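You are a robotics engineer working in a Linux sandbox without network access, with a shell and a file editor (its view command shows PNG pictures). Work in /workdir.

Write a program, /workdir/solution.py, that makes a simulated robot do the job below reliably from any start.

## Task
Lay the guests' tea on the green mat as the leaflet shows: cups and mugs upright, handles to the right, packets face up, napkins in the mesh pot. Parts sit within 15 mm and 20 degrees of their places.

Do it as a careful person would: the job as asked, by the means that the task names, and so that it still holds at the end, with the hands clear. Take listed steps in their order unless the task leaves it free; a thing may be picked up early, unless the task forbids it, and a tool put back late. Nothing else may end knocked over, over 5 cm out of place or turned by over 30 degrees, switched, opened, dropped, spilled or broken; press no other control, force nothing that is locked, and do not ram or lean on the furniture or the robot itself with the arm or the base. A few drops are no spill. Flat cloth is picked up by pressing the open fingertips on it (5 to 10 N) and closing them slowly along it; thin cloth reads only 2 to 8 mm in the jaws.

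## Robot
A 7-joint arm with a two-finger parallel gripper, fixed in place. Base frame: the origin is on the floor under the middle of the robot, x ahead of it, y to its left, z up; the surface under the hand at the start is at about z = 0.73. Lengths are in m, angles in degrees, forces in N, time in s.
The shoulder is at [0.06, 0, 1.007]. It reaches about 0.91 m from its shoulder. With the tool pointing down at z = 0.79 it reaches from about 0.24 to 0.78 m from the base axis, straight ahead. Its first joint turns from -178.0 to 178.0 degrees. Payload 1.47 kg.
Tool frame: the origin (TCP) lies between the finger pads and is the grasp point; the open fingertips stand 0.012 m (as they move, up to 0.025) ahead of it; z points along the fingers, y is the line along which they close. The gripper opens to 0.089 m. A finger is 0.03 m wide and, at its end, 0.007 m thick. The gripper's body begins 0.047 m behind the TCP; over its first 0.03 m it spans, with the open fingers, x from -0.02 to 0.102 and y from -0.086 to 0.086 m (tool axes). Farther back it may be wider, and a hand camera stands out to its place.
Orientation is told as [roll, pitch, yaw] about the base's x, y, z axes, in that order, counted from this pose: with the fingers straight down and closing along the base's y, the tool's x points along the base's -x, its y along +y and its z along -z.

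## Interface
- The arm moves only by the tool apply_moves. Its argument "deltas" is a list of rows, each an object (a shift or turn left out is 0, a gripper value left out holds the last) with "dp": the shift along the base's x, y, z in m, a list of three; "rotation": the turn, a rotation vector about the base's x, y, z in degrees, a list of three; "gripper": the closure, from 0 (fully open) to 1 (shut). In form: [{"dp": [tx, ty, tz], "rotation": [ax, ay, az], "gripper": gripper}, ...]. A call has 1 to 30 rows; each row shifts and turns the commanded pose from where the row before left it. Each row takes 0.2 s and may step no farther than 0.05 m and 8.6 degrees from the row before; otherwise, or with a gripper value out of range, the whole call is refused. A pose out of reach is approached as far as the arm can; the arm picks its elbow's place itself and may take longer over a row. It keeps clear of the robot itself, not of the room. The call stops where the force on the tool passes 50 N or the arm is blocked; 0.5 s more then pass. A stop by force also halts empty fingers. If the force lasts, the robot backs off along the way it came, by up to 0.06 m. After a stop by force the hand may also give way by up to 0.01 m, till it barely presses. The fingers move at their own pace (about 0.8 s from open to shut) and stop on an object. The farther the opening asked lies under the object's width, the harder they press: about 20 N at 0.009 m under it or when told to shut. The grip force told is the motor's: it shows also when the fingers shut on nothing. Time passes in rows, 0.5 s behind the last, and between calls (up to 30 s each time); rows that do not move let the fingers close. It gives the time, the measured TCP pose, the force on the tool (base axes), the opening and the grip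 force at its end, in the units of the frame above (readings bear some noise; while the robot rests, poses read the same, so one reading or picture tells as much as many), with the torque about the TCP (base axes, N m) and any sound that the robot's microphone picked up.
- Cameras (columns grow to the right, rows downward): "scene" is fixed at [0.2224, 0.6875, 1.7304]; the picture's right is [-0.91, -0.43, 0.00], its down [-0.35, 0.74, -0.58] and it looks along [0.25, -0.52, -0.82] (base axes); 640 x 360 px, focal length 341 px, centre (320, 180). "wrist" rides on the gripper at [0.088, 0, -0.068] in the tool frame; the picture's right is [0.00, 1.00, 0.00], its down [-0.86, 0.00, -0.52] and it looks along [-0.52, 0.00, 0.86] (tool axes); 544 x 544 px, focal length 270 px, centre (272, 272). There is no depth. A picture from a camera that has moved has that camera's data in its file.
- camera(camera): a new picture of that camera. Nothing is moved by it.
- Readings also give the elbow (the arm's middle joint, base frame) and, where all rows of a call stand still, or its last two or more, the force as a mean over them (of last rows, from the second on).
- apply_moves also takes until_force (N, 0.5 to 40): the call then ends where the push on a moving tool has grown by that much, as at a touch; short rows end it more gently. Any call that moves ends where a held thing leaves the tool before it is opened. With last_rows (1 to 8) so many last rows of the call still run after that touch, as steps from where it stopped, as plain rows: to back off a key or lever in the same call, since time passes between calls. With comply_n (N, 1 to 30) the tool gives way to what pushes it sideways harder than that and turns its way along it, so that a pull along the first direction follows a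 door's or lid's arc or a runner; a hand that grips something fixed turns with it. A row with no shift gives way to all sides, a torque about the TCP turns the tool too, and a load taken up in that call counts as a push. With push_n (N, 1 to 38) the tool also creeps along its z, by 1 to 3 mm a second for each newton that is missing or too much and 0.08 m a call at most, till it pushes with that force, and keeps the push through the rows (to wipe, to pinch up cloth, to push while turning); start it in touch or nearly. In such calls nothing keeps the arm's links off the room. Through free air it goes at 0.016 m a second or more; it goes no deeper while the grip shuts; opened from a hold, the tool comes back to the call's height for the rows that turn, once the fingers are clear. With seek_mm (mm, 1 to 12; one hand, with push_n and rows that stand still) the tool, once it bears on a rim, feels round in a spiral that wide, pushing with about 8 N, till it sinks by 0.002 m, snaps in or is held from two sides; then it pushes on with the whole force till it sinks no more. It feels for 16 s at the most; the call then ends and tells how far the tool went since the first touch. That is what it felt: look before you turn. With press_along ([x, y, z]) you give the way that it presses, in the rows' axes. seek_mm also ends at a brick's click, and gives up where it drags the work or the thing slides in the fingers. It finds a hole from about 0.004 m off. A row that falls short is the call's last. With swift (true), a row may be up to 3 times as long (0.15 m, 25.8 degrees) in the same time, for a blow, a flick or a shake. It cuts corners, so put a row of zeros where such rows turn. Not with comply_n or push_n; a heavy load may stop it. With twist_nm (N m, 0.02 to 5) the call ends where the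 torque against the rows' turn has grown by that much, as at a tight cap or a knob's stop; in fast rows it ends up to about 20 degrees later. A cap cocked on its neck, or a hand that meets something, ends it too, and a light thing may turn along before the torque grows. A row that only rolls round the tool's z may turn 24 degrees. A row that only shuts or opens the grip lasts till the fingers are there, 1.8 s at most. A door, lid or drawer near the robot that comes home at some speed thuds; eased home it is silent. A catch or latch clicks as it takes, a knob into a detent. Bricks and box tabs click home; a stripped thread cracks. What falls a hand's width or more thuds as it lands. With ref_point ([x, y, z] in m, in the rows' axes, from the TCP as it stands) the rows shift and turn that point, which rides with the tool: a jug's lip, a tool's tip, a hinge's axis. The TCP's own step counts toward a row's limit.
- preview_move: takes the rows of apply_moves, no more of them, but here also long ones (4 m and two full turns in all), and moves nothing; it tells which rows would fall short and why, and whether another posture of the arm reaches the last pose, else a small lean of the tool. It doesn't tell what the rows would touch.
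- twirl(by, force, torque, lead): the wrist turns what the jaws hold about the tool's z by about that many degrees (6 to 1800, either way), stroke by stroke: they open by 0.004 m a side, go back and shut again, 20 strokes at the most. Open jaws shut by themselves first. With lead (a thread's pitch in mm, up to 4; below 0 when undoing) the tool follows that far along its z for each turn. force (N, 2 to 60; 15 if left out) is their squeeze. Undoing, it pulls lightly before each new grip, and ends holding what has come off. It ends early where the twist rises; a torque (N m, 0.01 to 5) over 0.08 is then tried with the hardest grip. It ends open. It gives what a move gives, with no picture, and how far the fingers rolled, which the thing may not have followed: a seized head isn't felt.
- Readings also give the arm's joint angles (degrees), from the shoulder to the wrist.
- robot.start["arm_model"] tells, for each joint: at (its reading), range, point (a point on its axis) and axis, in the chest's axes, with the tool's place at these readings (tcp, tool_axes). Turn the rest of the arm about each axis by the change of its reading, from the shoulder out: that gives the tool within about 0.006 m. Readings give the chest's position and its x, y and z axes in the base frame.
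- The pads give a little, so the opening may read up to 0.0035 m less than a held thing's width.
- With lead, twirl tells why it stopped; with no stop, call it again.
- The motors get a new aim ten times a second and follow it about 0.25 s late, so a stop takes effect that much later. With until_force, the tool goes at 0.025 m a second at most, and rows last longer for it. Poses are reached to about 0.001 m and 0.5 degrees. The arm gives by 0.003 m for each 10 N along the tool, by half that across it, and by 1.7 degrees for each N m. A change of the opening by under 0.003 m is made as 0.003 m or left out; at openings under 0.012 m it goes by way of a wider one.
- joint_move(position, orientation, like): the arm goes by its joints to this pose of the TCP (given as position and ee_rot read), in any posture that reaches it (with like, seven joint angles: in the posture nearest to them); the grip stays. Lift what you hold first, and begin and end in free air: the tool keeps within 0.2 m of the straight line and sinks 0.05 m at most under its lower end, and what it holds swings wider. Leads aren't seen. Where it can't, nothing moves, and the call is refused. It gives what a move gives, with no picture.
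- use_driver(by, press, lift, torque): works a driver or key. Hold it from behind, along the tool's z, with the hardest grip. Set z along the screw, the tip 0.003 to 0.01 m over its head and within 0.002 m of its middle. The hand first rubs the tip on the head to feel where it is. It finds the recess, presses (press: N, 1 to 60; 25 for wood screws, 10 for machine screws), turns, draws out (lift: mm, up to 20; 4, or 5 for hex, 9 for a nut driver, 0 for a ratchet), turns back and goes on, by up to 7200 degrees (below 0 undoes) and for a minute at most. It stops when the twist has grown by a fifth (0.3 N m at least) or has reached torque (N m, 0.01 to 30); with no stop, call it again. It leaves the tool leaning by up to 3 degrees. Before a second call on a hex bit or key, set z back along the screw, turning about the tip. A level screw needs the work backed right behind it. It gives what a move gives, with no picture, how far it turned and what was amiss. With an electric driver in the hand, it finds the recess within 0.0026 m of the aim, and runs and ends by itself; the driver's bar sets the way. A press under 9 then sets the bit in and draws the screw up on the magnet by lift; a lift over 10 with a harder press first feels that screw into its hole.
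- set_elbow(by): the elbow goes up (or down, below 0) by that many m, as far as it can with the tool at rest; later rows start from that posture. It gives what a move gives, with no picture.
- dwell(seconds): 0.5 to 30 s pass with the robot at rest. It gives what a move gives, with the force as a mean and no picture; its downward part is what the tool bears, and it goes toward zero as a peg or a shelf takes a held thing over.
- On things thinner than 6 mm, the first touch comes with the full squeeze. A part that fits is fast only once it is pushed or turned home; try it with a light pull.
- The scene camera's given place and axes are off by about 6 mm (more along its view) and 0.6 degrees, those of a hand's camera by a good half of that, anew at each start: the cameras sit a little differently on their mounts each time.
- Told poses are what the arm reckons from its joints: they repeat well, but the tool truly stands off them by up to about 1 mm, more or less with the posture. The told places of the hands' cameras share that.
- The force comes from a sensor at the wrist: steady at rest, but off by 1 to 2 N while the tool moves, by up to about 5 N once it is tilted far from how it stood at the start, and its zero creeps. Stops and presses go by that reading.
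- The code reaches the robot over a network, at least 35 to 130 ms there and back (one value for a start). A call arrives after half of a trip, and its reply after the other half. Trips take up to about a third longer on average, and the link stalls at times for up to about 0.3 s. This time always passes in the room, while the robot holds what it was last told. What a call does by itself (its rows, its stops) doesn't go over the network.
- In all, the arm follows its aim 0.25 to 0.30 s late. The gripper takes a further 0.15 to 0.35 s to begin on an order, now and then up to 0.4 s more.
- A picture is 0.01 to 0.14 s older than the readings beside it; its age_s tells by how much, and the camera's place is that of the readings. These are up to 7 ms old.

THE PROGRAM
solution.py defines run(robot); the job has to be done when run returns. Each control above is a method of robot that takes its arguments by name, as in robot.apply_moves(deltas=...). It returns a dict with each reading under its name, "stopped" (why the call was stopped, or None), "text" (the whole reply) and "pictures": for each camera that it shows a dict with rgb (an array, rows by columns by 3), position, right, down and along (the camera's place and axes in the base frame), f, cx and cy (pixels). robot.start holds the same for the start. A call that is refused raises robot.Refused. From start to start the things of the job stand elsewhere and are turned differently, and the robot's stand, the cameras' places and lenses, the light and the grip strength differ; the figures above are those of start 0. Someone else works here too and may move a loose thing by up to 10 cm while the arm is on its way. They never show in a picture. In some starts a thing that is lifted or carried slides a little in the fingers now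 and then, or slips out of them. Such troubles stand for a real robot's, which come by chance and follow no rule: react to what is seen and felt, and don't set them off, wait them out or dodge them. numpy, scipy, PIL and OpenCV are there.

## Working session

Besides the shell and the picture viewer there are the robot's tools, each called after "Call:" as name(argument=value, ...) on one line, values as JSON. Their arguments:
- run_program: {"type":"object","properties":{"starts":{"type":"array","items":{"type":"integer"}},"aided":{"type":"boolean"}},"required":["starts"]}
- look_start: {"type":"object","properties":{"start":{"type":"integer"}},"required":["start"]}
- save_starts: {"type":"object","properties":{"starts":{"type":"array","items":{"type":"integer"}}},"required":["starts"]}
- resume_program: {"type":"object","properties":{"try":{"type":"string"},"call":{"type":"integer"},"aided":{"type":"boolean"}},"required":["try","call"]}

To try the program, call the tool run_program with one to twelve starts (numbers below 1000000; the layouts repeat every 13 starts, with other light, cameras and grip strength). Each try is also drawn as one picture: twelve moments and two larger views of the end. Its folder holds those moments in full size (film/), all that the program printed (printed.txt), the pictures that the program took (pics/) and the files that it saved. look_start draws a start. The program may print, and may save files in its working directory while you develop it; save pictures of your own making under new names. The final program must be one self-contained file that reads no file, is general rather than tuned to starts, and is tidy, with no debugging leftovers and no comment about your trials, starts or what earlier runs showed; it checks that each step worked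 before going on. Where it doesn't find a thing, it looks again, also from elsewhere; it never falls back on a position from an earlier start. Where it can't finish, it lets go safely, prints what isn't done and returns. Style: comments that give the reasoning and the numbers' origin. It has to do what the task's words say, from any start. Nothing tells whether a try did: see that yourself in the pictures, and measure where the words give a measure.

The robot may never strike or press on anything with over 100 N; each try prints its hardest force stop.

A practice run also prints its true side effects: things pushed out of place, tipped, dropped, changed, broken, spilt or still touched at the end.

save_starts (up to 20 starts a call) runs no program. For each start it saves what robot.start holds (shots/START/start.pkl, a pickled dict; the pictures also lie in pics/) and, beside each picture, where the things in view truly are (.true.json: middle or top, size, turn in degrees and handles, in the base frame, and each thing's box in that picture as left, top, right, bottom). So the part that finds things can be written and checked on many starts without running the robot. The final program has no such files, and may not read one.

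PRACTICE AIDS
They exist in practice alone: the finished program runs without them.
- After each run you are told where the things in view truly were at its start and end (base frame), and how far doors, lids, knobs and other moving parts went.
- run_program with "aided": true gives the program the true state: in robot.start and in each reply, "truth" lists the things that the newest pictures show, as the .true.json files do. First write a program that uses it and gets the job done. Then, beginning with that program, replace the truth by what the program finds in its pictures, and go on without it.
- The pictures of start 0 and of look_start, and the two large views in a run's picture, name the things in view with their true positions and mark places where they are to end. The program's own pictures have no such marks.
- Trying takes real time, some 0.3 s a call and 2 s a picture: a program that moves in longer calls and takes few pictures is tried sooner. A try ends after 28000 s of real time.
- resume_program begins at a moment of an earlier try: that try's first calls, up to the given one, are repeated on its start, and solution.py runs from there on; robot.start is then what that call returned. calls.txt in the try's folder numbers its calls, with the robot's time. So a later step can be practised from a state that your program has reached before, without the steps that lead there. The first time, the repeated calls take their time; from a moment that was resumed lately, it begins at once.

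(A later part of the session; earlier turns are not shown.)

```bash
cd /workdir && cat src/1_geometry.py src/2_arm.py src/3_pictures.py
```

```text
"""Lays the guests' tea on the green mat, in the order of the leaflet's steps:
packets, mugs, saucers, cups, spoons, mesh pot, napkins.

The scene camera finds the mat roughly. The hand camera is then calibrated on the mat's
printed lines and finds every part by fitting its outline. Each move is planned against a
model of the hand, the parts, the leaflet and the wall. A part is looked at before it is
gripped and after it is put down, and is taken again if it is not where it belongs.

Lengths are in m and angles in degrees. Poses are 4 x 4 matrices in the base frame. The
mat's frame has x pointing away from the guests and y to their left.
"""
import itertools

import cv2
import numpy as np
from scipy import ndimage, optimize
from scipy.spatial.transform import Rotation

X, Y, Z = np.eye(3)


class Mishap(Exception):
    """A move did not work as planned; the caller looks again and retries."""


# ---------------------------------------------------------------------------- geometry

def shift(x=0.0, y=0.0, z=0.0):
    pose = np.eye(4)
    pose[:3, 3] = x, y, z
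    return pose


def turn(axis, angle):
    pose = np.eye(4)
    pose[:3, :3] = cv2.Rodrigues(np.radians(angle) * np.asarray(axis, float))[0]
    return pose


def nudge(values):
    """The pose change made of three shifts and a rotation vector."""
    return shift(*values[:3]) @ turn(values[3:6], 1.0)


def inverse(pose):
    return np.linalg.inv(pose)


def apply(pose, points):
    """Points (n, 3) carried by one pose, or by each of a stack of poses."""
    return np.asarray(points) @ np.swapaxes(pose[..., :3, :3], -1, -2) + pose[..., None, :3, 3]


def carried(poses, balls):
    """Balls (x, y, z, radius) carried by each of the poses."""
    return np.concatenate([apply(poses, balls[:, :3]), np.tile(balls[:, 3:], (len(poses), 1, 1))], axis=2)


def norm(vectors):
    return np.linalg.norm(vectors, axis=-1)


def unit(vectors):
    return vectors / (norm(vectors)[..., None] + 1e-12)


def wrap(angle):
    return (angle + 180.0) % 360.0 - 180.0


def bearing(vector):
    return np.degrees(np.arctan2(vector[..., 1], vector[..., 0]))


def angle_between(pose, other):
    cosine = (np.trace(pose[:3, :3].T @ other[:3, :3]) - 1) / 2
    return np.degrees(np.arccos(np.clip(cosine, -1, 1)))


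def unlikeness(pose, other):
    """How much two poses differ, with a degree counted as a millimetre."""
    return norm((pose - other)[:3, 3]) + angle_between(pose, other) / 1000


def apart(pose, other):
    """The distance between two poses as seen from above."""
    return norm(pose[:2, 3] - other[:2, 3])


def cheapest(costs, count):
    """The indices of the least costs, without the infinite ones."""
    return [index for index in np.argsort(costs)[:count] if np.isfinite(costs[index])]


def circle(radius, z=0.0, count=48):
    angles = np.linspace(0, 2 * np.pi, count, endpoint=False)
    return np.column_stack([radius * np.cos(angles), radius * np.sin(angles), np.full(count, z)])


def polygon(corners, spacing):
    """Points along a closed polygon, and the direction of the side that each lies on."""
    corners = np.asarray(corners, float)
    points, tangents = [], []
    for start, end in zip(corners, np.roll(corners, -1, axis=0)):
        count = max(1, int(norm(end - start) / spacing))
        points += [start + (end - start) * (k + 0.5) / count for k in range(count)]
        tangents += [unit(end - start)] * count
    return np.array(points), np.array(tangents)


def rectangle(half_x, half_y, z=0.0):
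    return np.array([[half_x, half_y, z], [-half_x, half_y, z],
                     [-half_x, -half_y, z], [half_x, -half_y, z]])


class Solid:
    """A box (three half sizes) or a cylinder along z (radius and half height)."""

    def __init__(self, pose, *half):
        self.pose, self.half = pose, np.array(half)
        self.reach = norm(self.half)

    def moved(self, pose):
        return Solid(pose @ self.pose, *self.half)

    def distance(self, points):
        """Signed distance of the points from the surface, below zero inside."""
        local = np.abs((points - self.pose[:3, 3]) @ self.pose[:3, :3])
        if len(self.half) == 2:
            local = np.stack([np.hypot(local[..., 0], local[..., 1]), local[..., 2]], axis=-1)
        over = local - self.half
        return norm(np.maximum(over, 0)) + np.minimum(over.max(axis=-1), 0)

    def hides(self, eye, points):
        """Which of the points the solid hides from the eye."""
        start = (eye - self.pose[:3, 3]) @ self.pose[:3, :3]
        ray = (points - eye) @ self.pose[:3, :3] + 1e-12
        flat = slice(0, 3) if len(self.half) == 3 else slice(2, 3)
        half = self.half if len(self.half) == 3 else self.half[1:]
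        ends = np.stack([(-half - start[flat]) / ray[..., flat], (half - start[flat]) / ray[..., flat]])
        enter, leave = ends.min(axis=0).max(axis=-1), ends.max(axis=0).min(axis=-1)
        if len(self.half) == 2:
            square = (ray[..., :2] ** 2).sum(axis=-1)
            middle = -(ray[..., :2] @ start[:2]) / square
            spread = middle ** 2 - (start[:2] @ start[:2] - self.half[0] ** 2) / square
            spread = np.where(spread > 0, np.sqrt(np.abs(spread)), -1.0)
            enter, leave = np.maximum(enter, middle - spread), np.minimum(leave, middle + spread)
        return (enter < leave) & (enter < 1) & (leave > 0)


# ---------------------------------------------------------------------------- the arm

OPEN = 0.089
DOWN = turn(X, 180)             # fingers down, with the camera's side of the hand toward +x
TOLD_ZERO = turn(Y, 180)        # the pose from which the robot counts its orientation
CAMERA_PLACE = np.array([0.088, 0.0, -0.068])


def finger_swing(width):
    """The angle (rad) of the 55 mm links that carry the fingers, as seen in the pictures."""
    return np.arcsin((width / 2 - 0.009) / 0.055)


def finger_reach(width):
    """How far the fingertips stand ahead of the TCP: 12 mm when open, 25 mm when shut."""
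    return 0.055 * np.cos(finger_swing(width)) - 0.030


def hand_at(point, yaw=0.0, tilt=0.0, roll=0.0):
    """A tool pose whose camera side faces yaw. A tilt above zero raises the camera side."""
    return shift(*point) @ turn(Z, yaw) @ DOWN @ turn(Y, tilt) @ turn(X, roll)


def finger_balls(width):
    """Balls (x, y, z, radius) in the tool frame that fill both pads."""
    tip, pad = finger_reach(width), width / 2
    balls = [(x, pad + 0.0035, tip - back, 0.0035) for back in (0.0035, 0.009) for x in (-0.0115, 0, 0.0115)]
    balls += [(x, pad + 0.006, tip - back, 0.006) for back in (0.018, 0.027, 0.036) for x in (-0.009, 0, 0.009)]
    return np.vstack([balls, np.array(balls) * (1, -1, 1, 1)])


def knuckle_balls(width):
    """Balls that fill the links between the pads and the gripper's body."""
    tip, pad = finger_reach(width), width / 2
    balls = [(x, pad + out, tip - back, 0.008)
             for out, back in ((0.009, 0.046), (0.017, 0.054), (0.026, 0.061)) for x in (-0.005, 0.005)]
    root = np.array([0, 0.035, -0.091])
    bend = root + turn(X, np.degrees(finger_swing(OPEN) - finger_swing(width)))[:3, :3] @ (0, 0.044, 0.019)
    pivot = np.array([0, pad + 0.026, tip - 0.061])
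    balls += [(*point, 0.007) for point in (bend, (bend + pivot) / 2, (2 * bend + root) / 3)]
    return np.vstack([balls, np.array(balls) * (1, -1, 1, 1)])


# The gripper's body, the flange, the camera on its strut and the plug opposite it.
BODY_BALLS = np.array(
    [(x, y, -0.058, 0.011) for x in (-0.017, 0, 0.017) for y in np.linspace(-0.04, 0.04, 5)]
    + [(0, y, -0.085, 0.034) for y in (-0.02, 0, 0.02)] + [(0, y, -0.122, 0.039) for y in (-0.015, 0.015)]
    + [(0, 0, z, 0.043) for z in (-0.155, -0.185, -0.215)] + [(0, 0, -0.255, 0.052)]
    + [(0.094, 0, -0.080, 0.022), (0.062, 0, -0.105, 0.014), (-0.045, 0, -0.102, 0.022)])


class Kinematics:
    """The arm's model from robot.start, solved for many poses at once."""

    def __init__(self, start):
        model = start["arm_model"]
        chest = np.eye(4)
        chest[:3, :3], chest[:3, 3] = np.transpose(start["chest axes"]), start["chest position"]
        self.zero = np.array(model["at"])
        # 6 degrees in reserve, since the arm's own choice of elbow differs a little from ours.
        self.low, self.high = np.transpose(model["range"]) + np.array([[6.0], [-6.0]])
        self.points = apply(chest, model["point"])
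        self.axes = unit(np.array(model["axis"]) @ chest[:3, :3].T)
        self.tool = np.eye(4)
        self.tool[:3, :3], self.tool[:3, 3] = np.transpose(model["tool_axes"]), model["tcp"]
        self.tool = chest @ self.tool
        self.shoulder = self.points[1]

    def forward(self, joints):
        """The tool's poses, with a point on each joint's axis and that axis."""
        chain = np.tile(np.eye(4), (len(joints), 1, 1))
        points, axes = [], []
        for point, axis, angle in zip(self.points, self.axes, np.radians(joints - self.zero).T):
            points.append(chain[:, :3, :3] @ point + chain[:, :3, 3])
            axes.append(chain[:, :3, :3] @ axis)
            link = np.tile(np.eye(4), (len(joints), 1, 1))
            link[:, :3, :3] = Rotation.from_rotvec(angle[:, None] * axis).as_matrix()
            link[:, :3, 3] = point - link[:, :3, :3] @ point
            chain = chain @ link
        return chain @ self.tool, np.stack(points, axis=1), np.stack(axes, axis=1)

    def refine(self, poses, joints, rounds):
        """Damped least squares that draws the elbow upright. Gives the joints and which hit."""
        for _ in range(rounds):
            tools, points, axes = self.forward(joints)
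            twist = Rotation.from_matrix(poses[:, :3, :3] @ np.swapaxes(tools[:, :3, :3], 1, 2)).as_rotvec()
            error = np.hstack([poses[:, :3, 3] - tools[:, :3, 3], 0.25 * twist])
            rates = np.concatenate([np.cross(axes, tools[:, None, :3, 3] - points), 0.25 * axes], axis=2)
            pull = np.zeros_like(joints)
            pull[:, 2] = -0.1 * np.radians(joints[:, 2])
            rest = error - np.einsum("nji,nj->ni", rates, pull)
            solved = np.linalg.solve(np.swapaxes(rates, 1, 2) @ rates + 1e-4 * np.eye(6), rest[..., None])
            step = np.degrees(pull + (rates @ solved)[..., 0])
            step *= np.minimum(1, 20 / (np.abs(step).max(axis=1, keepdims=True) + 1e-9))
            joints = np.clip(joints + step, self.low, self.high)
        return joints, norm(error) < 0.001

    def solve(self, poses):
        """Joints in the plain posture: the elbow up, the arm swung toward the wrist."""
        joints = np.tile([0.0, 0, 0, 100, 0, 78, 0], (len(poses), 1))
        joints[:, 0] = bearing(poses[:, :3, 3] - 0.2 * poses[:, :3, 2] - self.shoulder)
        joints[:, 6] = wrap(joints[:, 0] - yaw_of(poses))
        joints, hit = self.refine(poses, np.clip(joints, self.low, self.high), 22)
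        # A nearly straight elbow is slow and soft, a forearm rolled far over is a dead end, and
        # at a nearly straight wrist the arm flips into other postures.
        return joints, hit & (joints[:, 3] > 27) & (np.abs(joints[:, 4]) < 115) & (joints[:, 5] > 20)

    def wrist_balls(self, joints):
        """Balls (n, m, 4) that fill the wrist's housing and the forearm."""
        _, points, axes = self.forward(joints)
        wrist = points[:, 5]
        centres = [wrist + 0.035 * axes[:, 5], wrist - 0.035 * axes[:, 5]]
        centres += [wrist - back * axes[:, 4] for back in (0.0, 0.06, 0.12, 0.18, 0.24)]
        radii = np.tile([[0.05]] * 2 + [[0.06]] * 5, (len(joints), 1, 1))
        return np.concatenate([np.stack(centres, axis=1), radii], axis=2)


def yaw_of(poses):
    """Where the camera side of a tool pose faces, once its lean is taken out."""
    return np.degrees(np.arctan2(poses[..., 1, 0] + poses[..., 0, 1], poses[..., 0, 0] - poses[..., 1, 1]))


def blend(start, end, spin=None, count=1):
    """At least count poses from start to end, at most 20 mm and 7 degrees apart.

    The hand turns about z by spin, or else the short way round, while its lean changes evenly.
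    """
    yaws = yaw_of(start), yaw_of(end)
    spin = wrap(yaws[1] - yaws[0]) if spin is None else spin
    leans = [Rotation.from_matrix((turn(Z, -yaw) @ pose @ DOWN)[:3, :3]).as_rotvec(degrees=True)
             for yaw, pose in zip(yaws, (start, end))]
    way = end[:3, 3] - start[:3, 3]
    count = max(count, int(max(norm(way) / 0.02, (abs(spin) + norm(leans[1] - leans[0])) / 7)) + 1)
    return np.array([shift(*(start[:3, 3] + part * way)) @ turn(Z, yaws[0] + part * spin)
                     @ turn(leans[0] + part * (leans[1] - leans[0]), 1.0) @ DOWN
                     for part in np.arange(1, count + 1) / count])


class Arm:
    """Sends moves, and keeps the commanded pose, from which the robot counts its rows."""

    def __init__(self, robot):
        self.robot = robot
        self.kinematics = Kinematics(robot.start)
        self._read(robot.start)
        self.aim = self.pose

    def _read(self, reply):
        self.pose = shift(*reply["position"])
        self.pose[:3, :3] = Rotation.from_euler("xyz", reply["ee_rot"], degrees=True).as_matrix()
        self.pose = self.pose @ TOLD_ZERO
        self.joints = np.array(reply["joint angles"])
        self.width, self.squeeze = reply["grip_width"], reply["grasp_force"]
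        if reply["stopped"]:
            self.aim = self.pose
        return reply["stopped"]

    def _call(self, control, **arguments):
        try:
            return self._read(control(**arguments))
        except self.robot.Refused as refusal:
            self.aim = self.pose
            raise Mishap(f"the robot refused a move ({refusal})") from refusal

    def follow(self, poses, touch=None):
        """Goes through the poses, one row each. With touch (N) it ends at a contact.

        Returns why the robot stopped, or None.
        """
        options = {} if touch is None else {"until_force": touch}
        for stretch in np.array_split(poses, -(-len(poses) // (30 if touch else 12))):
            rows = []
            for pose in stretch:
                rotation = Rotation.from_matrix(pose[:3, :3] @ self.aim[:3, :3].T).as_rotvec(degrees=True)
                rows.append({"dp": (pose[:3, 3] - self.aim[:3, 3]).tolist(), "rotation": rotation.tolist()})
                self.aim = pose
            stopped = self._call(self.robot.apply_moves, deltas=rows, **options)
            # On long moves the elbow drifts sideways, which the plans do not foresee.
            if not stopped and touch is None and abs(self.joints[2]) > 15:
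                stopped = self._call(self.robot.set_elbow, by=0.3)
            if stopped:
                return stopped
        # Poses are reached to about 1 mm and 0.5 degrees, so far more means that it fell short.
        if norm(self.pose[:3, 3] - self.aim[:3, 3]) > 0.006 or angle_between(self.pose, self.aim) > 3:
            self.aim = self.pose
            return "it fell short"
        return None

    def go(self, pose, touch=None):
        return self.follow(blend(self.aim, pose), touch)

    def grip(self, width):
        closure = float(np.clip(1 - width / OPEN, 0, 1))
        self._call(self.robot.apply_moves, deltas=[{"gripper": closure}])

    def change_posture(self, pose):
        """Goes to the pose by the joints, into the plain posture. Only for free air."""
        joints, _ = self.kinematics.solve(pose[None])
        angles = Rotation.from_matrix((pose @ inverse(TOLD_ZERO))[:3, :3]).as_euler("xyz", degrees=True)
        self._call(self.robot.joint_move, position=pose[:3, 3].tolist(), orientation=angles.tolist(),
                   like=joints[0].tolist())
        self.aim = self.pose



# ---------------------------------------------------------------------------- pictures

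# Colours are given as lightness, red over green, and green over blue. All are logarithms, which
# turns a camera's brightness and tint into offsets; white paper is about (0, 0, 0).
TO_COLOUR = np.array([[1 / 3, 1 / 3, 1 / 3], [1, -1, 0], [0, 1, -1]])
LIGHT, RED, YELLOW = np.eye(3)


class Shot:
    """A picture's colours, with the camera's pose. Pixels that the hand hides are NaN."""

    def __init__(self, picture, hand=None, width=OPEN, mounting=np.eye(4), tint=0.0):
        self.pose = shift(*picture["position"])
        self.pose[:3, :3] = np.column_stack([picture["right"], picture["down"], picture["along"]])
        self.pose = self.pose @ mounting
        self.focal, self.centre = picture["f"], np.array([picture["cx"], picture["cy"]]) - 0.5
        # A slight blur and 6 added counts keep down the grain.
        smooth = cv2.GaussianBlur(picture["rgb"].astype(np.float32), (0, 0), 0.7) + 6
        self.colours = (np.log(smooth) @ TO_COLOUR.T - tint).astype(np.float32)
        if hand is not None:
            hidden = np.zeros(self.colours.shape[:2], np.uint8)
            corners = np.array(list(itertools.product((-1, 1), repeat=3)))
            for balls, side in itertools.product((finger_balls(width), knuckle_balls(width)), (-1, 1)):
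                balls = balls[balls[:, 1] * side > 0]
                points = (balls[:, None, :3] + (balls[:, None, 3:] + 0.001) * corners).reshape(-1, 3)
                cv2.fillConvexPoly(hidden, cv2.convexHull(self.pixels(apply(hand, points)).astype(np.int32)), 1)
            hidden[int(0.8 * len(hidden)):] = 1         # the gripper's body fills the lowest fifth
            self.colours[hidden > 0] = np.nan

    def pixels(self, points):
        local = (points - self.pose[:3, 3]) @ self.pose[:3, :3]
        return local[..., :2] * (self.focal / np.maximum(local[..., 2:], 0.005)) + self.centre

    def at(self, pixels):
        """The colours at an array (n, m, 2) of pixels, NaN where they are not seen."""
        pixels = pixels.astype(np.float32)
        return np.concatenate([cv2.remap(self.colours, pixels[first:first + 30000], None, cv2.INTER_LINEAR,
                                         borderValue=(np.nan,) * 3) for first in range(0, len(pixels), 30000)])

    def sample(self, points):
        return self.at(self.pixels(points))


def ramp(values, low, high):
    return np.clip((values - low) / (high - low), 0, 1)


def grid(centre, half_x, half_y, step):
    """A level grid (n, m, 3) of points in the frame of a pose."""
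    x, y = np.meshgrid(*(np.arange(-round(half / step), round(half / step) + 1) * step
                         for half in (half_x, half_y)), indexing="ij")
    return apply(centre, np.stack([x, y, 0 * x], axis=-1))


# ---------------------------------------------------------------------------- the mat

# What is printed on the mat, in its frame, measured in close pictures.
MAT_HALF, MAT_THICKNESS = (0.155, 0.210), 0.004
MAT_BORDER = (0.151, 0.206)
FIELDS = {"orange": (0.082, 0.075), "purple": (0.082, 0.0), "blue": (0.082, -0.075)}
MUG_PLACES = (0.085, 0.166), (0.085, -0.152)
SAUCER_PLACES = (-0.075, 0.141), (-0.075, -0.105)
SPOON_PLACES = (-0.0755, 0.068), (-0.0755, -0.178)
POT_PLACE = (-0.045, 0.0)
MAT_COLOUR = np.array([-1.03, -0.42, 0.19])
MAT_RINGS = ([(place, 0.033) for place in MUG_PLACES] + [(place, 0.056) for place in SAUCER_PLACES]
             + [(POT_PLACE, 0.040)])


def find_mat(shot, height):
    """The mat's pose to about a grid step, and a score up to 1.

    It is a green rectangle with the three fields as a gap in its far half.
    """
    step = 0.005
    points = grid(shift(0.25, 0, height), 0.95, 1.1, step)
    _, red, yellow = np.moveaxis(np.nan_to_num(shot.sample(points)), -1, 0)
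    greenness = ramp((np.minimum(-red, yellow) - red) / 2, 0.05, 0.2) * (yellow > 0)
    best = (0.0, None)
    for yaw in range(-180, 180, 3):
        x, y, _ = np.moveaxis(grid(turn(Z, -yaw), 0.3, 0.3, step), -1, 0)
        beyond = np.maximum(np.abs(x) - MAT_HALF[0], np.abs(y) - MAT_HALF[1])
        pattern = np.where(beyond < 0, 1.0, np.where(beyond < 0.025, -1.0, 0.0))
        pattern[(np.abs(x - FIELDS["purple"][0]) < 0.061) & (np.abs(y) < 0.107)] = -1
        scores = cv2.filter2D(greenness, -1, pattern / (pattern > 0).sum())
        if scores.max() > best[0]:
            best = scores.max(), shift(*points[np.unravel_index(scores.argmax(), scores.shape)]) @ turn(Z, yaw)
    return best


def calibrate(shots, mat):
    """Fits the mat's pose and the hand camera's mounting to the printed lines.

    Returns both, and the share of the lines that lie within a pixel of where they should.
    """
    lines = [polygon(rectangle(*MAT_BORDER), 0.008)]
    lines += [polygon(circle(radius) + (*place, 0), 0.008) for place, radius in MAT_RINGS]
    points, tangents = (np.vstack(column) for column in zip(*lines))
    told = [shot.pose for shot in shots]

    def unpack(values):
        return shift(*values[:3]) @ mat @ turn(Z, values[3]), nudge(values[4:])

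    def project(values, points):
        pose, mounting = unpack(values)
        for shot, camera in zip(shots, told):
            shot.pose = camera @ mounting
        return np.array([shot.pixels(apply(pose, points)) for shot in shots])

    # How far each value may be off: the mat roughly found, the mounting as the interface says.
    doubt = np.array([0.02, 0.02, 0.003, 5, 0.004, 0.004, 0.01, 0.5, 0.5, 0.5])
    values = np.zeros(10)
    for reach in (12, 8, 4, 3, 3):
        pixels = project(values, points)
        across = unit(project(values, points + 0.001 * tangents) - pixels)[..., ::-1] * (1, -1)
        steps = np.arange(-reach - 2, reach + 2.1, 0.25)
        light = np.array([shot.at(start[:, None] + way[:, None] * steps[:, None])[..., 0]
                          for shot, start, way in zip(shots, pixels, across)])
        ridge = np.nan_to_num(light[..., 8:-8] - np.maximum(light[..., :-16], light[..., 16:]))
        ridge = ndimage.gaussian_filter1d(ridge, 2)
        seen = ridge.max(axis=-1) > 0.1
        found = pixels + across * steps[8:-8][ridge.argmax(axis=-1)][..., None]

        def misses(values):
            return np.r_[((project(values, points) - found) * across).sum(axis=-1)[seen], 0.5 * values / doubt]

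        values = optimize.least_squares(misses, values, x_scale=doubt, loss="cauchy", f_scale=reach / 6).x
    good = (np.abs(misses(values)[:-10]) < 1).sum()
    return *unpack(values), good / np.isfinite(light).all(axis=-1).sum()
```

```bash
cd /workdir && cat src/4_finding.py src/5_things.py
```

```text
# ---------------------------------------------------------------------------- finding things

# Colours as ranges (low, high), from pictures of the things in light and in shade.
WHITE = (-1.15, -0.06, -0.05), (0.6, 0.07, 0.10)
SHADED_WHITE = (-3.0, -0.08, -0.08), (0.6, 0.09, 0.16)
BLACK = (-4.0, -0.15, -0.15), (-1.5, 0.30, 0.22)
WOOD = (-1.9, 0.27, 0.12), (-0.9, 0.40, 0.33)
BRASS = (-1.6, 0.05, 0.58), (0.0, 0.36, 1.5)
GREEN = (-1.6, -0.52, 0.10), (-0.7, -0.28, 0.27)
BAND_BLUE = (-2.3, -0.70, -1.0), (-0.4, 0.02, -0.14)


def likeness(colours, wanted):
    """1 within the wanted range, falling to 0 a little outside."""
    excess = np.maximum(np.float32(wanted[0]) - colours, colours - np.float32(wanted[1]))
    return np.clip(1 - (excess / np.float32((0.25, 0.05, 0.05))).max(axis=-1), 0, 1)


class Mark:
    """Something to be seen on a thing: n groups of k probes (k, n, 3) in its frame, and a test of their colours."""

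    def __init__(self, probes, test):
        self.probes, self.test = np.array(probes, float), test

    def score(self, shots, poses):
        """How well the mark shows, from 0 to 1, with the thing at each of the poses."""
        points = apply(poses, self.probes.reshape(-1, 3))
        answers = np.hstack([self.test(shot.sample(points).reshape(len(poses), *self.probes.shape)) for shot in shots])
        # A third of it may be out of sight for free.
        return np.nansum(answers, axis=1) / np.maximum(np.isfinite(answers).sum(axis=1), 0.67 * self.probes.shape[1])


def patch(points, colour):
    """Points of a given colour."""
    return Mark([points], lambda colours: likeness(colours[:, 0], colour))


def trace(points, colour):
    """Points of which at least one has a given colour."""
    return Mark(points[:, None], lambda colours: likeness(colours, colour).max(axis=1))


def contrast(inner, outer, step):
    """All the inner probes stand out from all the outer ones; step is a clear difference in colour."""
    weights = np.float32(step / (step @ step))

    def test(colours):
        values = colours @ weights
        return np.tanh(np.maximum(values[:, :len(inner)].min(axis=1) - values[:, len(inner):].max(axis=1), 0))

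    return Mark([*inner, *outer], test)


def even(points, others):
    """Pairs of points that are equally light, as on one flat face."""
    return Mark([points, others], lambda colours: 1 - ramp(np.abs((colours[:, 0] - colours[:, 1]) @ LIGHT), 0.05, 0.15))


def edge(line, step, gap=0.0018):
    """An outline, running anticlockwise, whose inside stands out from its outside."""
    points, outward = line[0], unit(np.cross(line[1], Z))
    return contrast([points - gap * outward], [points + gap * outward], step)


def border(line, gap=0.0018):
    """An outline across which the colour changes either way, and more than it does along it."""
    points, along, outward = line[0], gap * line[1], gap * unit(np.cross(line[1], Z))

    def test(colours):
        over, beside = (norm((colours[:, k] - colours[:, k + 1]) * np.float32((1, 2, 2))) for k in (0, 2))
        return np.tanh(np.maximum(over - beside, 0) / 0.05)

    return Mark([points - outward, points + outward, points - along - outward, points + along - outward], test)


def ridge(line, step, gap, inner=(0,)):
    """A line that stands out from what lies on both sides of it, at each of the inner offsets."""
    points, across = line[0], unit(np.cross(line[1], Z))
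    return contrast([points + off * across for off in inner], [points - gap * across, points + gap * across], step)


def ring(radius, z, count=24):
    points = circle(radius, z, count)
    return points, unit(np.cross(Z, points))


def upright_poses(points, yaws):
    poses = np.tile(np.eye(4), (len(points), 1, 1))
    poses[:, :3, :3] = Rotation.from_rotvec(np.outer(yaws, Z), degrees=True).as_matrix()
    poses[:, :3, 3] = points
    return poses


def rate(marks, shots, poses):
    """The geometric mean of the marks' scores, so that none may be missing."""
    return np.exp(np.mean([np.log(mark.score(shots, poses) + 0.01) for mark in marks], axis=0))


def polish(shape, shots, pose, marks=None):
    """Climbs from a pose to the one near it that fits the marks best. Returns its score and that pose."""
    steps = np.array(list(itertools.product((0, -1, 1), (0, -1, 1), (0, -1, 1) if shape.marks else (0,))))
    for size in (2, 1, 0.5, 0.25):
        for _ in range(6):
            poses = pose @ upright_poses(0.001 * size * steps * (1, 1, 0), 1.5 * size * steps[:, 2])
            scores = rate(marks or shape.round_marks + shape.marks, shots, poses)
            pose = poses[scores.argmax()]
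            if scores.argmax() == 0:
                break
    return scores.max(), pose


def search(shape, shots, points, yaws=range(0, 360, 6)):
    """Tries the shape at the points (3 mm apart) and turns. Gives (score, pose), best first.

    Marks that look alike from all sides thin out the points before the turns are tried.
    """
    def sift(poses, scores, marks):
        for mark in marks:
            if len(poses):
                answers = mark.score(shots, poses)
                poses, scores = poses[answers > 0.15], (scores * answers)[answers > 0.15]
        best = np.argsort(-scores)[:1500]
        return poses[best], scores[best]

    poses, scores = sift(upright_poses(points, np.zeros(len(points))), np.ones(len(points)), shape.round_marks)
    if shape.marks:
        turns = np.array([turn(Z, yaw) for yaw in yaws])
        poses, _ = sift((poses[:, None] @ turns).reshape(-1, 4, 4), np.repeat(scores, len(turns)), shape.marks)
    found = []
    while len(poses) and len(found) < 6:
        found.append(polish(shape, shots, poses[0]))
        poses = poses[norm(poses[:, :3, 3] - poses[0, :3, 3]) > 0.02]
    return sorted(found, key=lambda item: -item[0])

# ---------------------------------------------------------------------------- the things

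class Grips:
    """Ways to take a thing: (tool pose in its frame, cost).

    width is what the jaws read on it. They come in wider by play, and let go wider by slack.
    The hand comes from above, or along the fingers if slanted. With feel, the fingertips first
    touch the surface. A third item in an option is how the thing turns as the jaws close.
    """

    def __init__(self, options, width, play, slack=0.006, slanted=False, feel=False):
        self.hands, self.costs, *self.turns = (np.array(column) for column in zip(*options))
        self.width, self.opening, self.release = width, min(width + play, OPEN), width + slack
        self.slanted, self.feel = slanted, feel

    def backed(self, hands, distance):
        """The hand poses drawn back by a distance."""
        return hands @ shift(z=-distance) if self.slanted else shift(z=distance) @ hands

    def holds(self, width):
        return abs(width - self.width) < min(0.007, 0.65 * self.width)


class Shape:
    """A thing as it rests one way up, in a frame on the surface under its middle.

    It looks the same after a turn by period. Where it has to be tipped, tipping holds the
    grips for that, the quarter turn as a change of frame, and the shape that it then has.
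    A find counts if its score is over trust; right ones reach about 0.9.
    """

    def __init__(self, name, solids, round_marks, marks, grips, far_grips=None, presses=None, period=360, trust=0.62):
        self.name, self.solids, self.round_marks, self.marks = name, solids, round_marks, marks
        self.grips, self.far_grips, self.presses = grips, far_grips, presses
        self.period, self.trust, self.tipping = period, trust, None
        self.balls = np.vstack([skin(solid) for solid in solids])
        self.height = self.balls[:, 2].max()


def skin(solid):
    """Balls of no size round a solid's foot, waist and top."""
    rim = circle(solid.half[0], 0, 14) if len(solid.half) == 2 else np.vstack(
        [rectangle(*solid.half[:2]), polygon(rectangle(*solid.half[:2]), 0.02)[0]])
    points = apply(solid.pose, np.vstack([rim + level * solid.half[-1] * Z for level in (-1, 0, 1)]))
    return np.column_stack([points, np.zeros(len(points))])


def block(half_x, half_y, height, x=0.0, z=0.0):
    return Solid(shift(x, 0, z + height / 2), half_x, half_y, height / 2)


def drum(radius, height):
    return Solid(shift(z=height / 2), radius, height / 2)


def spots(xs, ys, z):
    return np.array(list(itertools.product(xs, ys, [z])))


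def fingertips_at(x, z, yaw, tilt, width):
    """The hand whose fingertips (30 mm wide) are over x, with their lower corner at z."""
    middle = x, 0, z + 0.015 * abs(np.sin(np.radians(tilt)))
    return hand_at(middle, yaw, tilt) @ shift(z=-finger_reach(width))


def across(xs, tilts, z, width, corner=0.0):
    """Grips across a long thing; those near its middle and upright are the safest.

    Leaning fingertips bite a thin thing with their lower corner, which is that far from their middle.
    """
    return [(shift(x) @ turn(Z, yaw) @ fingertips_at(corner * np.sign(tilt), z, 0, tilt, width),
             abs(x) / 0.06 + abs(tilt) / 30) for x in xs for yaw in (0, 180) for tilt in tilts]


def askew(xs, skews, z, width, corner=0.0):
    """Grips for a long thing beyond easy reach: leaning far, and askew, so that it turns in the jaws."""
    turns = [(x, skew, shift(x) @ turn(Z, skew) @ shift(-x)) for x in xs for skew in skews]
    return [(turned @ hand, cost + abs(skew) / 30, turned) for x, skew, turned in turns
            for hand, cost in across((x,), (-45, -30, -15, 15, 30, 45, 55), z, width, corner)]


def pressing(x, z):
    """Poses in which the shut fingers' lowest point is at (x, 0, z), to draw a flat thing along."""
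    options = []
    for yaw, tilt, spin in itertools.product(range(0, 360, 8), (20, 32, 40, 48), (0, -35, 35, -70, 70)):
        hand = hand_at((0, 0, 0), yaw, tilt) @ turn(Z, spin)
        balls = carried(hand[None], finger_balls(0))[0]
        bottoms = balls[:, :3] - balls[:, 3:] * Z
        lowest = bottoms[bottoms[:, 2] < bottoms[:, 2].min() + 0.0005].mean(axis=0)
        options.append((shift(x, 0, z) @ shift(*-lowest) @ hand, tilt / 60 + abs(spin) / 150))
    return Grips(options, 0, 0)


def packet(name, paper, picture):
    """118 x 58 x 22 mm, with x toward the top of its print, where a dark bowl is shown."""
    angles = np.linspace(np.pi / 2, 3 * np.pi / 2, 7)
    bowl = np.column_stack([0.0258 + 0.019 * np.cos(angles), 0.016 * np.sin(angles) - 0.0033, np.full(7, 0.02)])
    return Shape(name + " packet", [block(0.059, 0.029, 0.013), block(0.048, 0.021, 0.022)],
                 [patch(circle(0.017, 0.02, 12), paper)],
                 [patch(spots((0.013, 0.020), (-0.009, -0.003, 0.003), 0.02), picture),
                  edge(polygon(bowl, 0.006), -0.5 * LIGHT),
                  patch(spots((-0.052, -0.035, 0.0, 0.047, 0.054), (-0.02, -0.004, 0.012), 0.016), paper),
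                  edge(polygon(rectangle(0.0585, 0.0285, 0.012), 0.012), 0.3 * LIGHT, 0.0025)],
                 Grips(across((0, -0.015, 0.015), (0, -15, 15, -30, 30), 0.003, 0.058), 0.0575, 0.011, 0.005),
                 Grips(askew((0, -0.02, 0.02), (0, -15, 15, -28, 28), 0.003, 0.058), 0.0575, 0.031),
                 pressing(0, 0.022))


def spoon():
    """108 mm long, with x toward the bowl; the handle is 6 to 9 mm wide."""
    handle = spots(np.linspace(-0.05, 0.018, 9), (0,), 0.004)
    bowl = circle(1, 0, 12) * (0.0155, 0.0112, 0) + (0.039, 0, 0.005)
    ends = np.array([(-0.054, 0, 0.004), (0.0545, 0, 0.005)])
    middle = np.tile(0.004 * Z, (8, 1))
    grips = across((0.004, -0.008, -0.02, -0.032, -0.042), (0, -15, 15, -30, 30, -45, 45), 0.0, 0.008, 0.009)
    far_grips = askew((0.01, -0.012, -0.034), (0, -15, 15, -30, 30, -45, 45), 0.0, 0.008, 0.009)
    return Shape("spoon", [block(0.039, 0.0045, 0.006, x=-0.015), block(0.016, 0.011, 0.007, x=0.039)],
                 [patch(middle[:1], BRASS), contrast([middle], [circle(0.011, 0.004, 8)], 0.25 * YELLOW)],
                 [patch(handle, BRASS), patch(spots((0.032, 0.039, 0.046), (-0.006, 0, 0.006), 0.004), BRASS),
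                  ridge((handle, np.tile(X, (9, 1))), 0.35 * YELLOW, 0.006),
                  edge(polygon(bowl, 0.006), 0.3 * YELLOW),
                  edge((ends, np.array([-Y, Y])), 0.25 * YELLOW, 0.003)],
                 Grips(grips, 0.0075, 0.014, 0.007, feel=True),
                 Grips(far_grips, 0.0075, 0.04, feel=True),
                 pressing(0.039, 0.002))


def saucer():
    """Too wide for the jaws, so it is pinched at its rim with the hand leaning 45 degrees outward."""
    pinches = [(turn(Z, yaw) @ hand_at((0.0455, 0, 0.0125), 90 * side, 0, 45 * side)
                @ shift(z=-finger_reach(0.005)), 0) for yaw in range(0, 360, 15) for side in (-1, 1)]
    return Shape("saucer", [drum(0.053, 0.019)],
                 [patch(circle(0.041, 0.014, 12), WHITE), ridge(ring(0.049, 0.017), -0.12 * YELLOW, 0.004),
                  edge(ring(0.047, 0.016), 0.35 * LIGHT)], [],
                 Grips(pinches, 0.005, 0.011, 0.011, slanted=True), period=15)


def pot():
    """Black mesh with a silver rim, gripped just under that rim, where it is stiff."""
    grips = [(hand_at((0, 0, 0.073), yaw, tilt), abs(tilt) / 30)
             for yaw in range(0, 360, 15) for tilt in (0, -15, 15, 30, 45)]
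    return Shape("pot", [drum(0.036, 0.088)],
                 [patch(circle(0.0348, 0.087, 12), WHITE), ridge(ring(0.0348, 0.087), 0.5 * LIGHT, 0.004),
                  patch(np.vstack([circle(0.02, 0.04, 6), circle(0.02, 0.01, 6)]), BLACK)], [],
                 Grips(grips, 0.0705, 0.0185, 0.014), period=15)


def napkins():
    """A bundle of 116 x 52 x 18 mm with a 21 mm green band: standing, and lying along x."""
    standing = Shape("napkins", [block(0.009, 0.026, 0.116)], [patch(circle(0.004, 0.116, 4), WHITE)],
                     [patch(spots((-0.004, 0.004), (-0.02, -0.01, 0, 0.01, 0.02), 0.116), WHITE),
                      edge(polygon(rectangle(0.009, 0.026, 0.116), 0.008), 0.3 * LIGHT)],
                     Grips(across((0,), (0, -20, 20), 0.092, 0.052), 0.051, 0.024), period=180)
    band = spots((-0.0103, 0.0103), np.linspace(-0.02, 0.02, 5), 0.018)
    lying = Shape("napkins", [block(0.058, 0.026, 0.018)],
                  [patch(circle(0.005, 0.018, 4), GREEN), patch(circle(0.022, 0.018, 12), WHITE)],
                  [edge((band, np.sign(band[:, :1]) * Y), -0.5 * LIGHT),
                   patch(spots((-0.05, -0.025, 0.025, 0.05), (-0.019, 0, 0.019), 0.018), WHITE),
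                   edge(polygon(rectangle(0.058, 0.026, 0.018), 0.012), 0.4 * LIGHT)],
                  Grips(across((0, -0.02, 0.02), (0, -15, 15, -30, 30), 0.002, 0.052), 0.051, 0.02),
                  Grips(askew((0, -0.025, 0.025), (0, -18, 18, -35, 35), 0.002, 0.052), 0.051, 0.038),
                  pressing(0, 0.018), period=180)
    # The hand leans over the end that comes up, so near it that the fingers stay above the pot's rim.
    leaning = [(fingertips_at(0.040, 0.0015, yaw, side * lean, 0.052), abs(lean - 45) / 30)
               for yaw, side in ((0, -1), (180, 1)) for lean in (25, 35, 45, 55)]
    lying.tipping = Grips(leaning, 0.051, 0.02, 0.008), shift(z=0.058) @ turn(Y, -90) @ shift(z=-0.009), standing
    return [standing, lying]


def vessel(name, height, foot, belly, waist, handle):
    """A cup or mug: upright, upside down, and fallen on its side.

    Its wall has a radius of 29 mm and foot is that of its base. The rest are depths under the rim:
    belly where the wall begins to narrow, waist where it is gripped, and handle that part's
    centre line as (radius, depth).
    """
    radius, width, band = 0.029, 0.057, 0.14 * height
    handle = np.array([(out, 0, depth) for out, depth in handle])
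    body = drum(radius, height)
    loop = Solid(shift(*(handle.min(axis=0) + handle.max(axis=0)) / 2), 0.013, 0.004, np.ptp(handle[:, 2]) / 2 + 0.004)

    def shape(frame, solids, round_marks, marks, grips):
        # White on white is easily imagined, so these shapes have to fit more closely than the others.
        return Shape(name, [solid.moved(frame) for solid in solids], round_marks, marks, grips, trust=0.84)

    def handle_marks(points):
        # Its width of 8 mm tells it from the lines that are printed on the mat.
        points = points + 0.002 * Z
        return [ridge((points, np.tile(X, (len(points), 1))), 0.1 * LIGHT, 0.007, (-0.0018, 0.0018)),
                patch(np.vstack([points - 0.002 * Y, points + 0.002 * Y]), WHITE)]

    def round_grip(x, z, yaw, tilt):
        # With the TCP 13 mm short of the middle, the rim and the handle clear the gripper's body.
        return hand_at((x, 0, z), yaw, tilt) @ shift(z=-0.013)

    def from_above(z):
        return Grips([(round_grip(0, z, yaw + off, tilt), abs(off) / 50 + abs(tilt) / 30)
                      for yaw in (0, 180) for off in (0, -20, 20, -40, 40) for tilt in (0, -15, 15)],
                     width, 0.018, 0.009)

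    def tipping(x, z):
        # From 30 degrees one way to 60 the other, neither the camera nor the wrist meets the table.
        return Grips([(round_grip(x, z, 0, -30), 0)], width, 0.018, 0.007)

    half = len(handle) // 2
    base = [patch(circle(0.012, height, 6), WHITE), edge(ring(foot, height), 0.08 * LIGHT - 0.025 * YELLOW),
            even(circle(foot - 0.004, height, 16), circle(foot / 2 - 0.002, height, 16)), border(ring(radius, belly))]
    upturned = shape(np.eye(4), [body, loop], base, handle_marks(handle[half:]), from_above(waist))

    righted = shift(z=height) @ turn(X, 180)
    rim = [patch(circle(0.027, height, 12), WHITE), ridge(ring(0.027, height), 0.15 * LIGHT, 0.004),
           patch(circle(0.018, height, 8), SHADED_WHITE)]
    upright = shape(righted, [body, loop], rim, handle_marks(apply(righted, handle[:half])), from_above(height - waist))

    # Between its two quarter turns it lies with the handle up, and is not let out of the jaws.
    laid = shift(z=radius) @ turn(Y, -90) @ shift(z=-waist)
    lying = shape(laid, [body, loop], [], [], None)
    upturned.tipping = tipping(0, waist), laid, lying
    lying.tipping = tipping(0, radius), righted @ inverse(laid), upright

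    # Left to itself it rolls till the handle meets the table, so it is gripped 6 mm higher. The
    # frame is under the blue band, which is easy to find.
    def arc(radius, depth):
        angles = np.radians(np.linspace(-55, 55, 9))
        points = np.column_stack([radius * np.cos(angles), radius * np.sin(angles), np.full(9, depth)])
        return apply(rolled, points), np.tile(Y, (9, 1))

    rolled = shift(band - waist) @ laid
    flanks = spots(band - np.linspace(0.002, belly - 0.002, 8), (-radius, radius), radius)
    side = [patch(arc(radius, band)[0], BAND_BLUE), ridge(arc(radius, band), -0.3 * YELLOW, 0.0065),
            patch(np.vstack([arc(0.024, depth)[0] for depth in (waist, height - 0.008)]), SHADED_WHITE),
            border((flanks, np.tile(X, (16, 1)))), border(arc(foot, height))]
    fallen = shape(rolled, [body, loop.moved(turn(Z, 118)), loop.moved(turn(Z, -118))],
                   [trace(circle(0.01, 0.057, 12), BAND_BLUE), trace(circle(0.012, 0.057, 6), WHITE)], side,
                   Grips([(round_grip(band - waist, radius + 0.001, yaw, 0), 0) for yaw in (0, 180)], width, 0.018))
    fallen.tipping = tipping(band - waist, radius + 0.006), righted @ inverse(rolled), upright
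    return [upright, upturned, fallen]


# Each thing's shapes, the one that it is to end in first. Sizes are measured in close pictures.
PACKETS = {
    "orange": [packet("orange", ((-0.9, 0.13, 0.21), (0.2, 0.27, 0.40)), ((-1.8, -0.9, -0.16), (-0.7, -0.25, 0.05)))],
    "purple": [packet("purple", ((-0.8, -0.02, -0.16), (0.3, 0.08, -0.06)), ((-1.6, 0.1, -0.8), (-0.4, 0.45, -0.25)))],
    "blue": [packet("blue", ((-0.8, -0.22, -0.08), (0.2, -0.08, 0.01)), ((-1.9, -0.45, -0.55), (-0.8, -0.1, -0.2)))]}
SPOON, SAUCER, POT, NAPKINS = [spoon()], [saucer()], [pot()], napkins()
MUG = vessel("mug", 0.072, 0.0285, 0.071, 0.036,
             [(0.034, 0.010), (0.040, 0.010), (0.046, 0.012), (0.052, 0.018), (0.054, 0.026),
              (0.052, 0.038), (0.047, 0.047), (0.041, 0.052), (0.035, 0.055)])
CUP = vessel("cup", 0.055, 0.018, 0.030, 0.024,
             [(0.034, 0.008), (0.039, 0.008), (0.044, 0.010), (0.048, 0.014), (0.049, 0.019),
              (0.048, 0.026), (0.044, 0.032), (0.039, 0.036), (0.034, 0.039)])
NESTED = {CUP[0], SAUCER[0]}, {NAPKINS[0], POT[0]}


def leaflet():
    """A board of 420 x 305 mm that leans back by 30 degrees, in a frame under its front edge."""
    board = shift(z=0.006) @ turn(Y, -60)
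    front = apply(board, spots((0,), np.linspace(-0.2, 0.2, 21), 0))
    sides = [(apply(board, spots(np.linspace(0.005, 0.1, 10), (0.21 * side,), 0)), np.tile(-side * X, (10, 1)))
             for side in (-1, 1)]
    solids = [Solid(board @ shift(0.15, 0, -0.003), 0.1525, 0.21, 0.004), block(0.0965, 0.21, 0.008, x=0.0965),
              Solid(shift(0.193) @ turn(Y, -99) @ shift(0.134), 0.134, 0.21, 0.004)]
    round_edge = circle(0.008, 0.006, 8)
    paper_on_wood = Mark([round_edge, round_edge * (-1, -1, 1)],
                         lambda colours: likeness(colours[:, 0], WHITE) * likeness(colours[:, 1], WOOD))
    return Shape("leaflet", solids, [paper_on_wood],
                 [edge((front, np.tile(-Y, (21, 1))), 0.4 * LIGHT, 0.003)]
                 + [edge(side, 0.25 * LIGHT, 0.003) for side in sides], None, trust=0.5)


LEAFLET = leaflet()


# The task allows 15 mm and 20 degrees; our own measure may be off by 3 mm and 4 degrees.
GOOD, PASSABLE = (0.006, 8), (0.012, 16)


class Part:
    """One thing of the job, with its place, and the part that it is to stand on or in."""

    def __init__(self, shapes, place, base=None):
        self.shapes, self.place, self.base = shapes, place, base
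        self.name, self.shape, self.pose = shapes[0].name, None, None
        self.lost = True            # it has to be searched for
        self.tried = []             # grips that failed, in its frame
        self.parked = []            # poses from which it had to be put somewhere else

    def solids(self):
        return [solid.moved(self.pose) for solid in self.shape.solids]

    def target(self):
        """Its place; in a saucer or the pot that is the middle of these, 5 mm up."""
        if self.base is None or not self.base.within(*PASSABLE):
            return self.place
        return shift(*(self.base.pose[:3, 3] + 0.005 * Z - self.place[:3, 3])) @ self.place

    def last_move(self):
        """The grips and the targets that bring it to its place, or None if it has to be turned over first."""
        final = self.shapes[0]
        targets = np.array([self.target() @ turn(Z, yaw) for yaw in range(0, 360, final.period)])
        if self.shape is final:
            return final.grips, targets
        grips, quarter, _ = self.shape.tipping
        return (grips, targets @ quarter) if self.shapes is NAPKINS else None

    def within(self, distance, angle):
        if self.lost or self.shape is not self.shapes[0]:
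            return False
        scale = 360 / self.shape.period
        turned = abs(wrap(scale * (bearing(self.pose[:, 0]) - bearing(self.place[:, 0])))) / scale
        return turned < angle and apart(self.pose, self.target()) < distance and apart(self.pose, self.place) < PASSABLE[0]


def setting(mat):
    """The parts in the order of the leaflet's steps."""
    def at(place, yaw=0):
        return mat @ shift(*place) @ turn(Z, yaw)

    # Of two alike, the place farther from where they wait comes first, so none is carried over its twin.
    saucers = [Part(SAUCER, at(place)) for place in SAUCER_PLACES]
    pot = Part(POT, at(POT_PLACE))
    return ([Part(PACKETS[colour], at(place)) for colour, place in FIELDS.items()]
            + [Part(MUG, at(place, -90)) for place in MUG_PLACES[::-1]] + saucers
            + [Part(CUP, saucer.place @ turn(Z, -90), saucer) for saucer in saucers[::-1]]
            + [Part(SPOON, at(place)) for place in SPOON_PLACES[::-1]] + [pot, Part(NAPKINS, pot.place, pot)])
```

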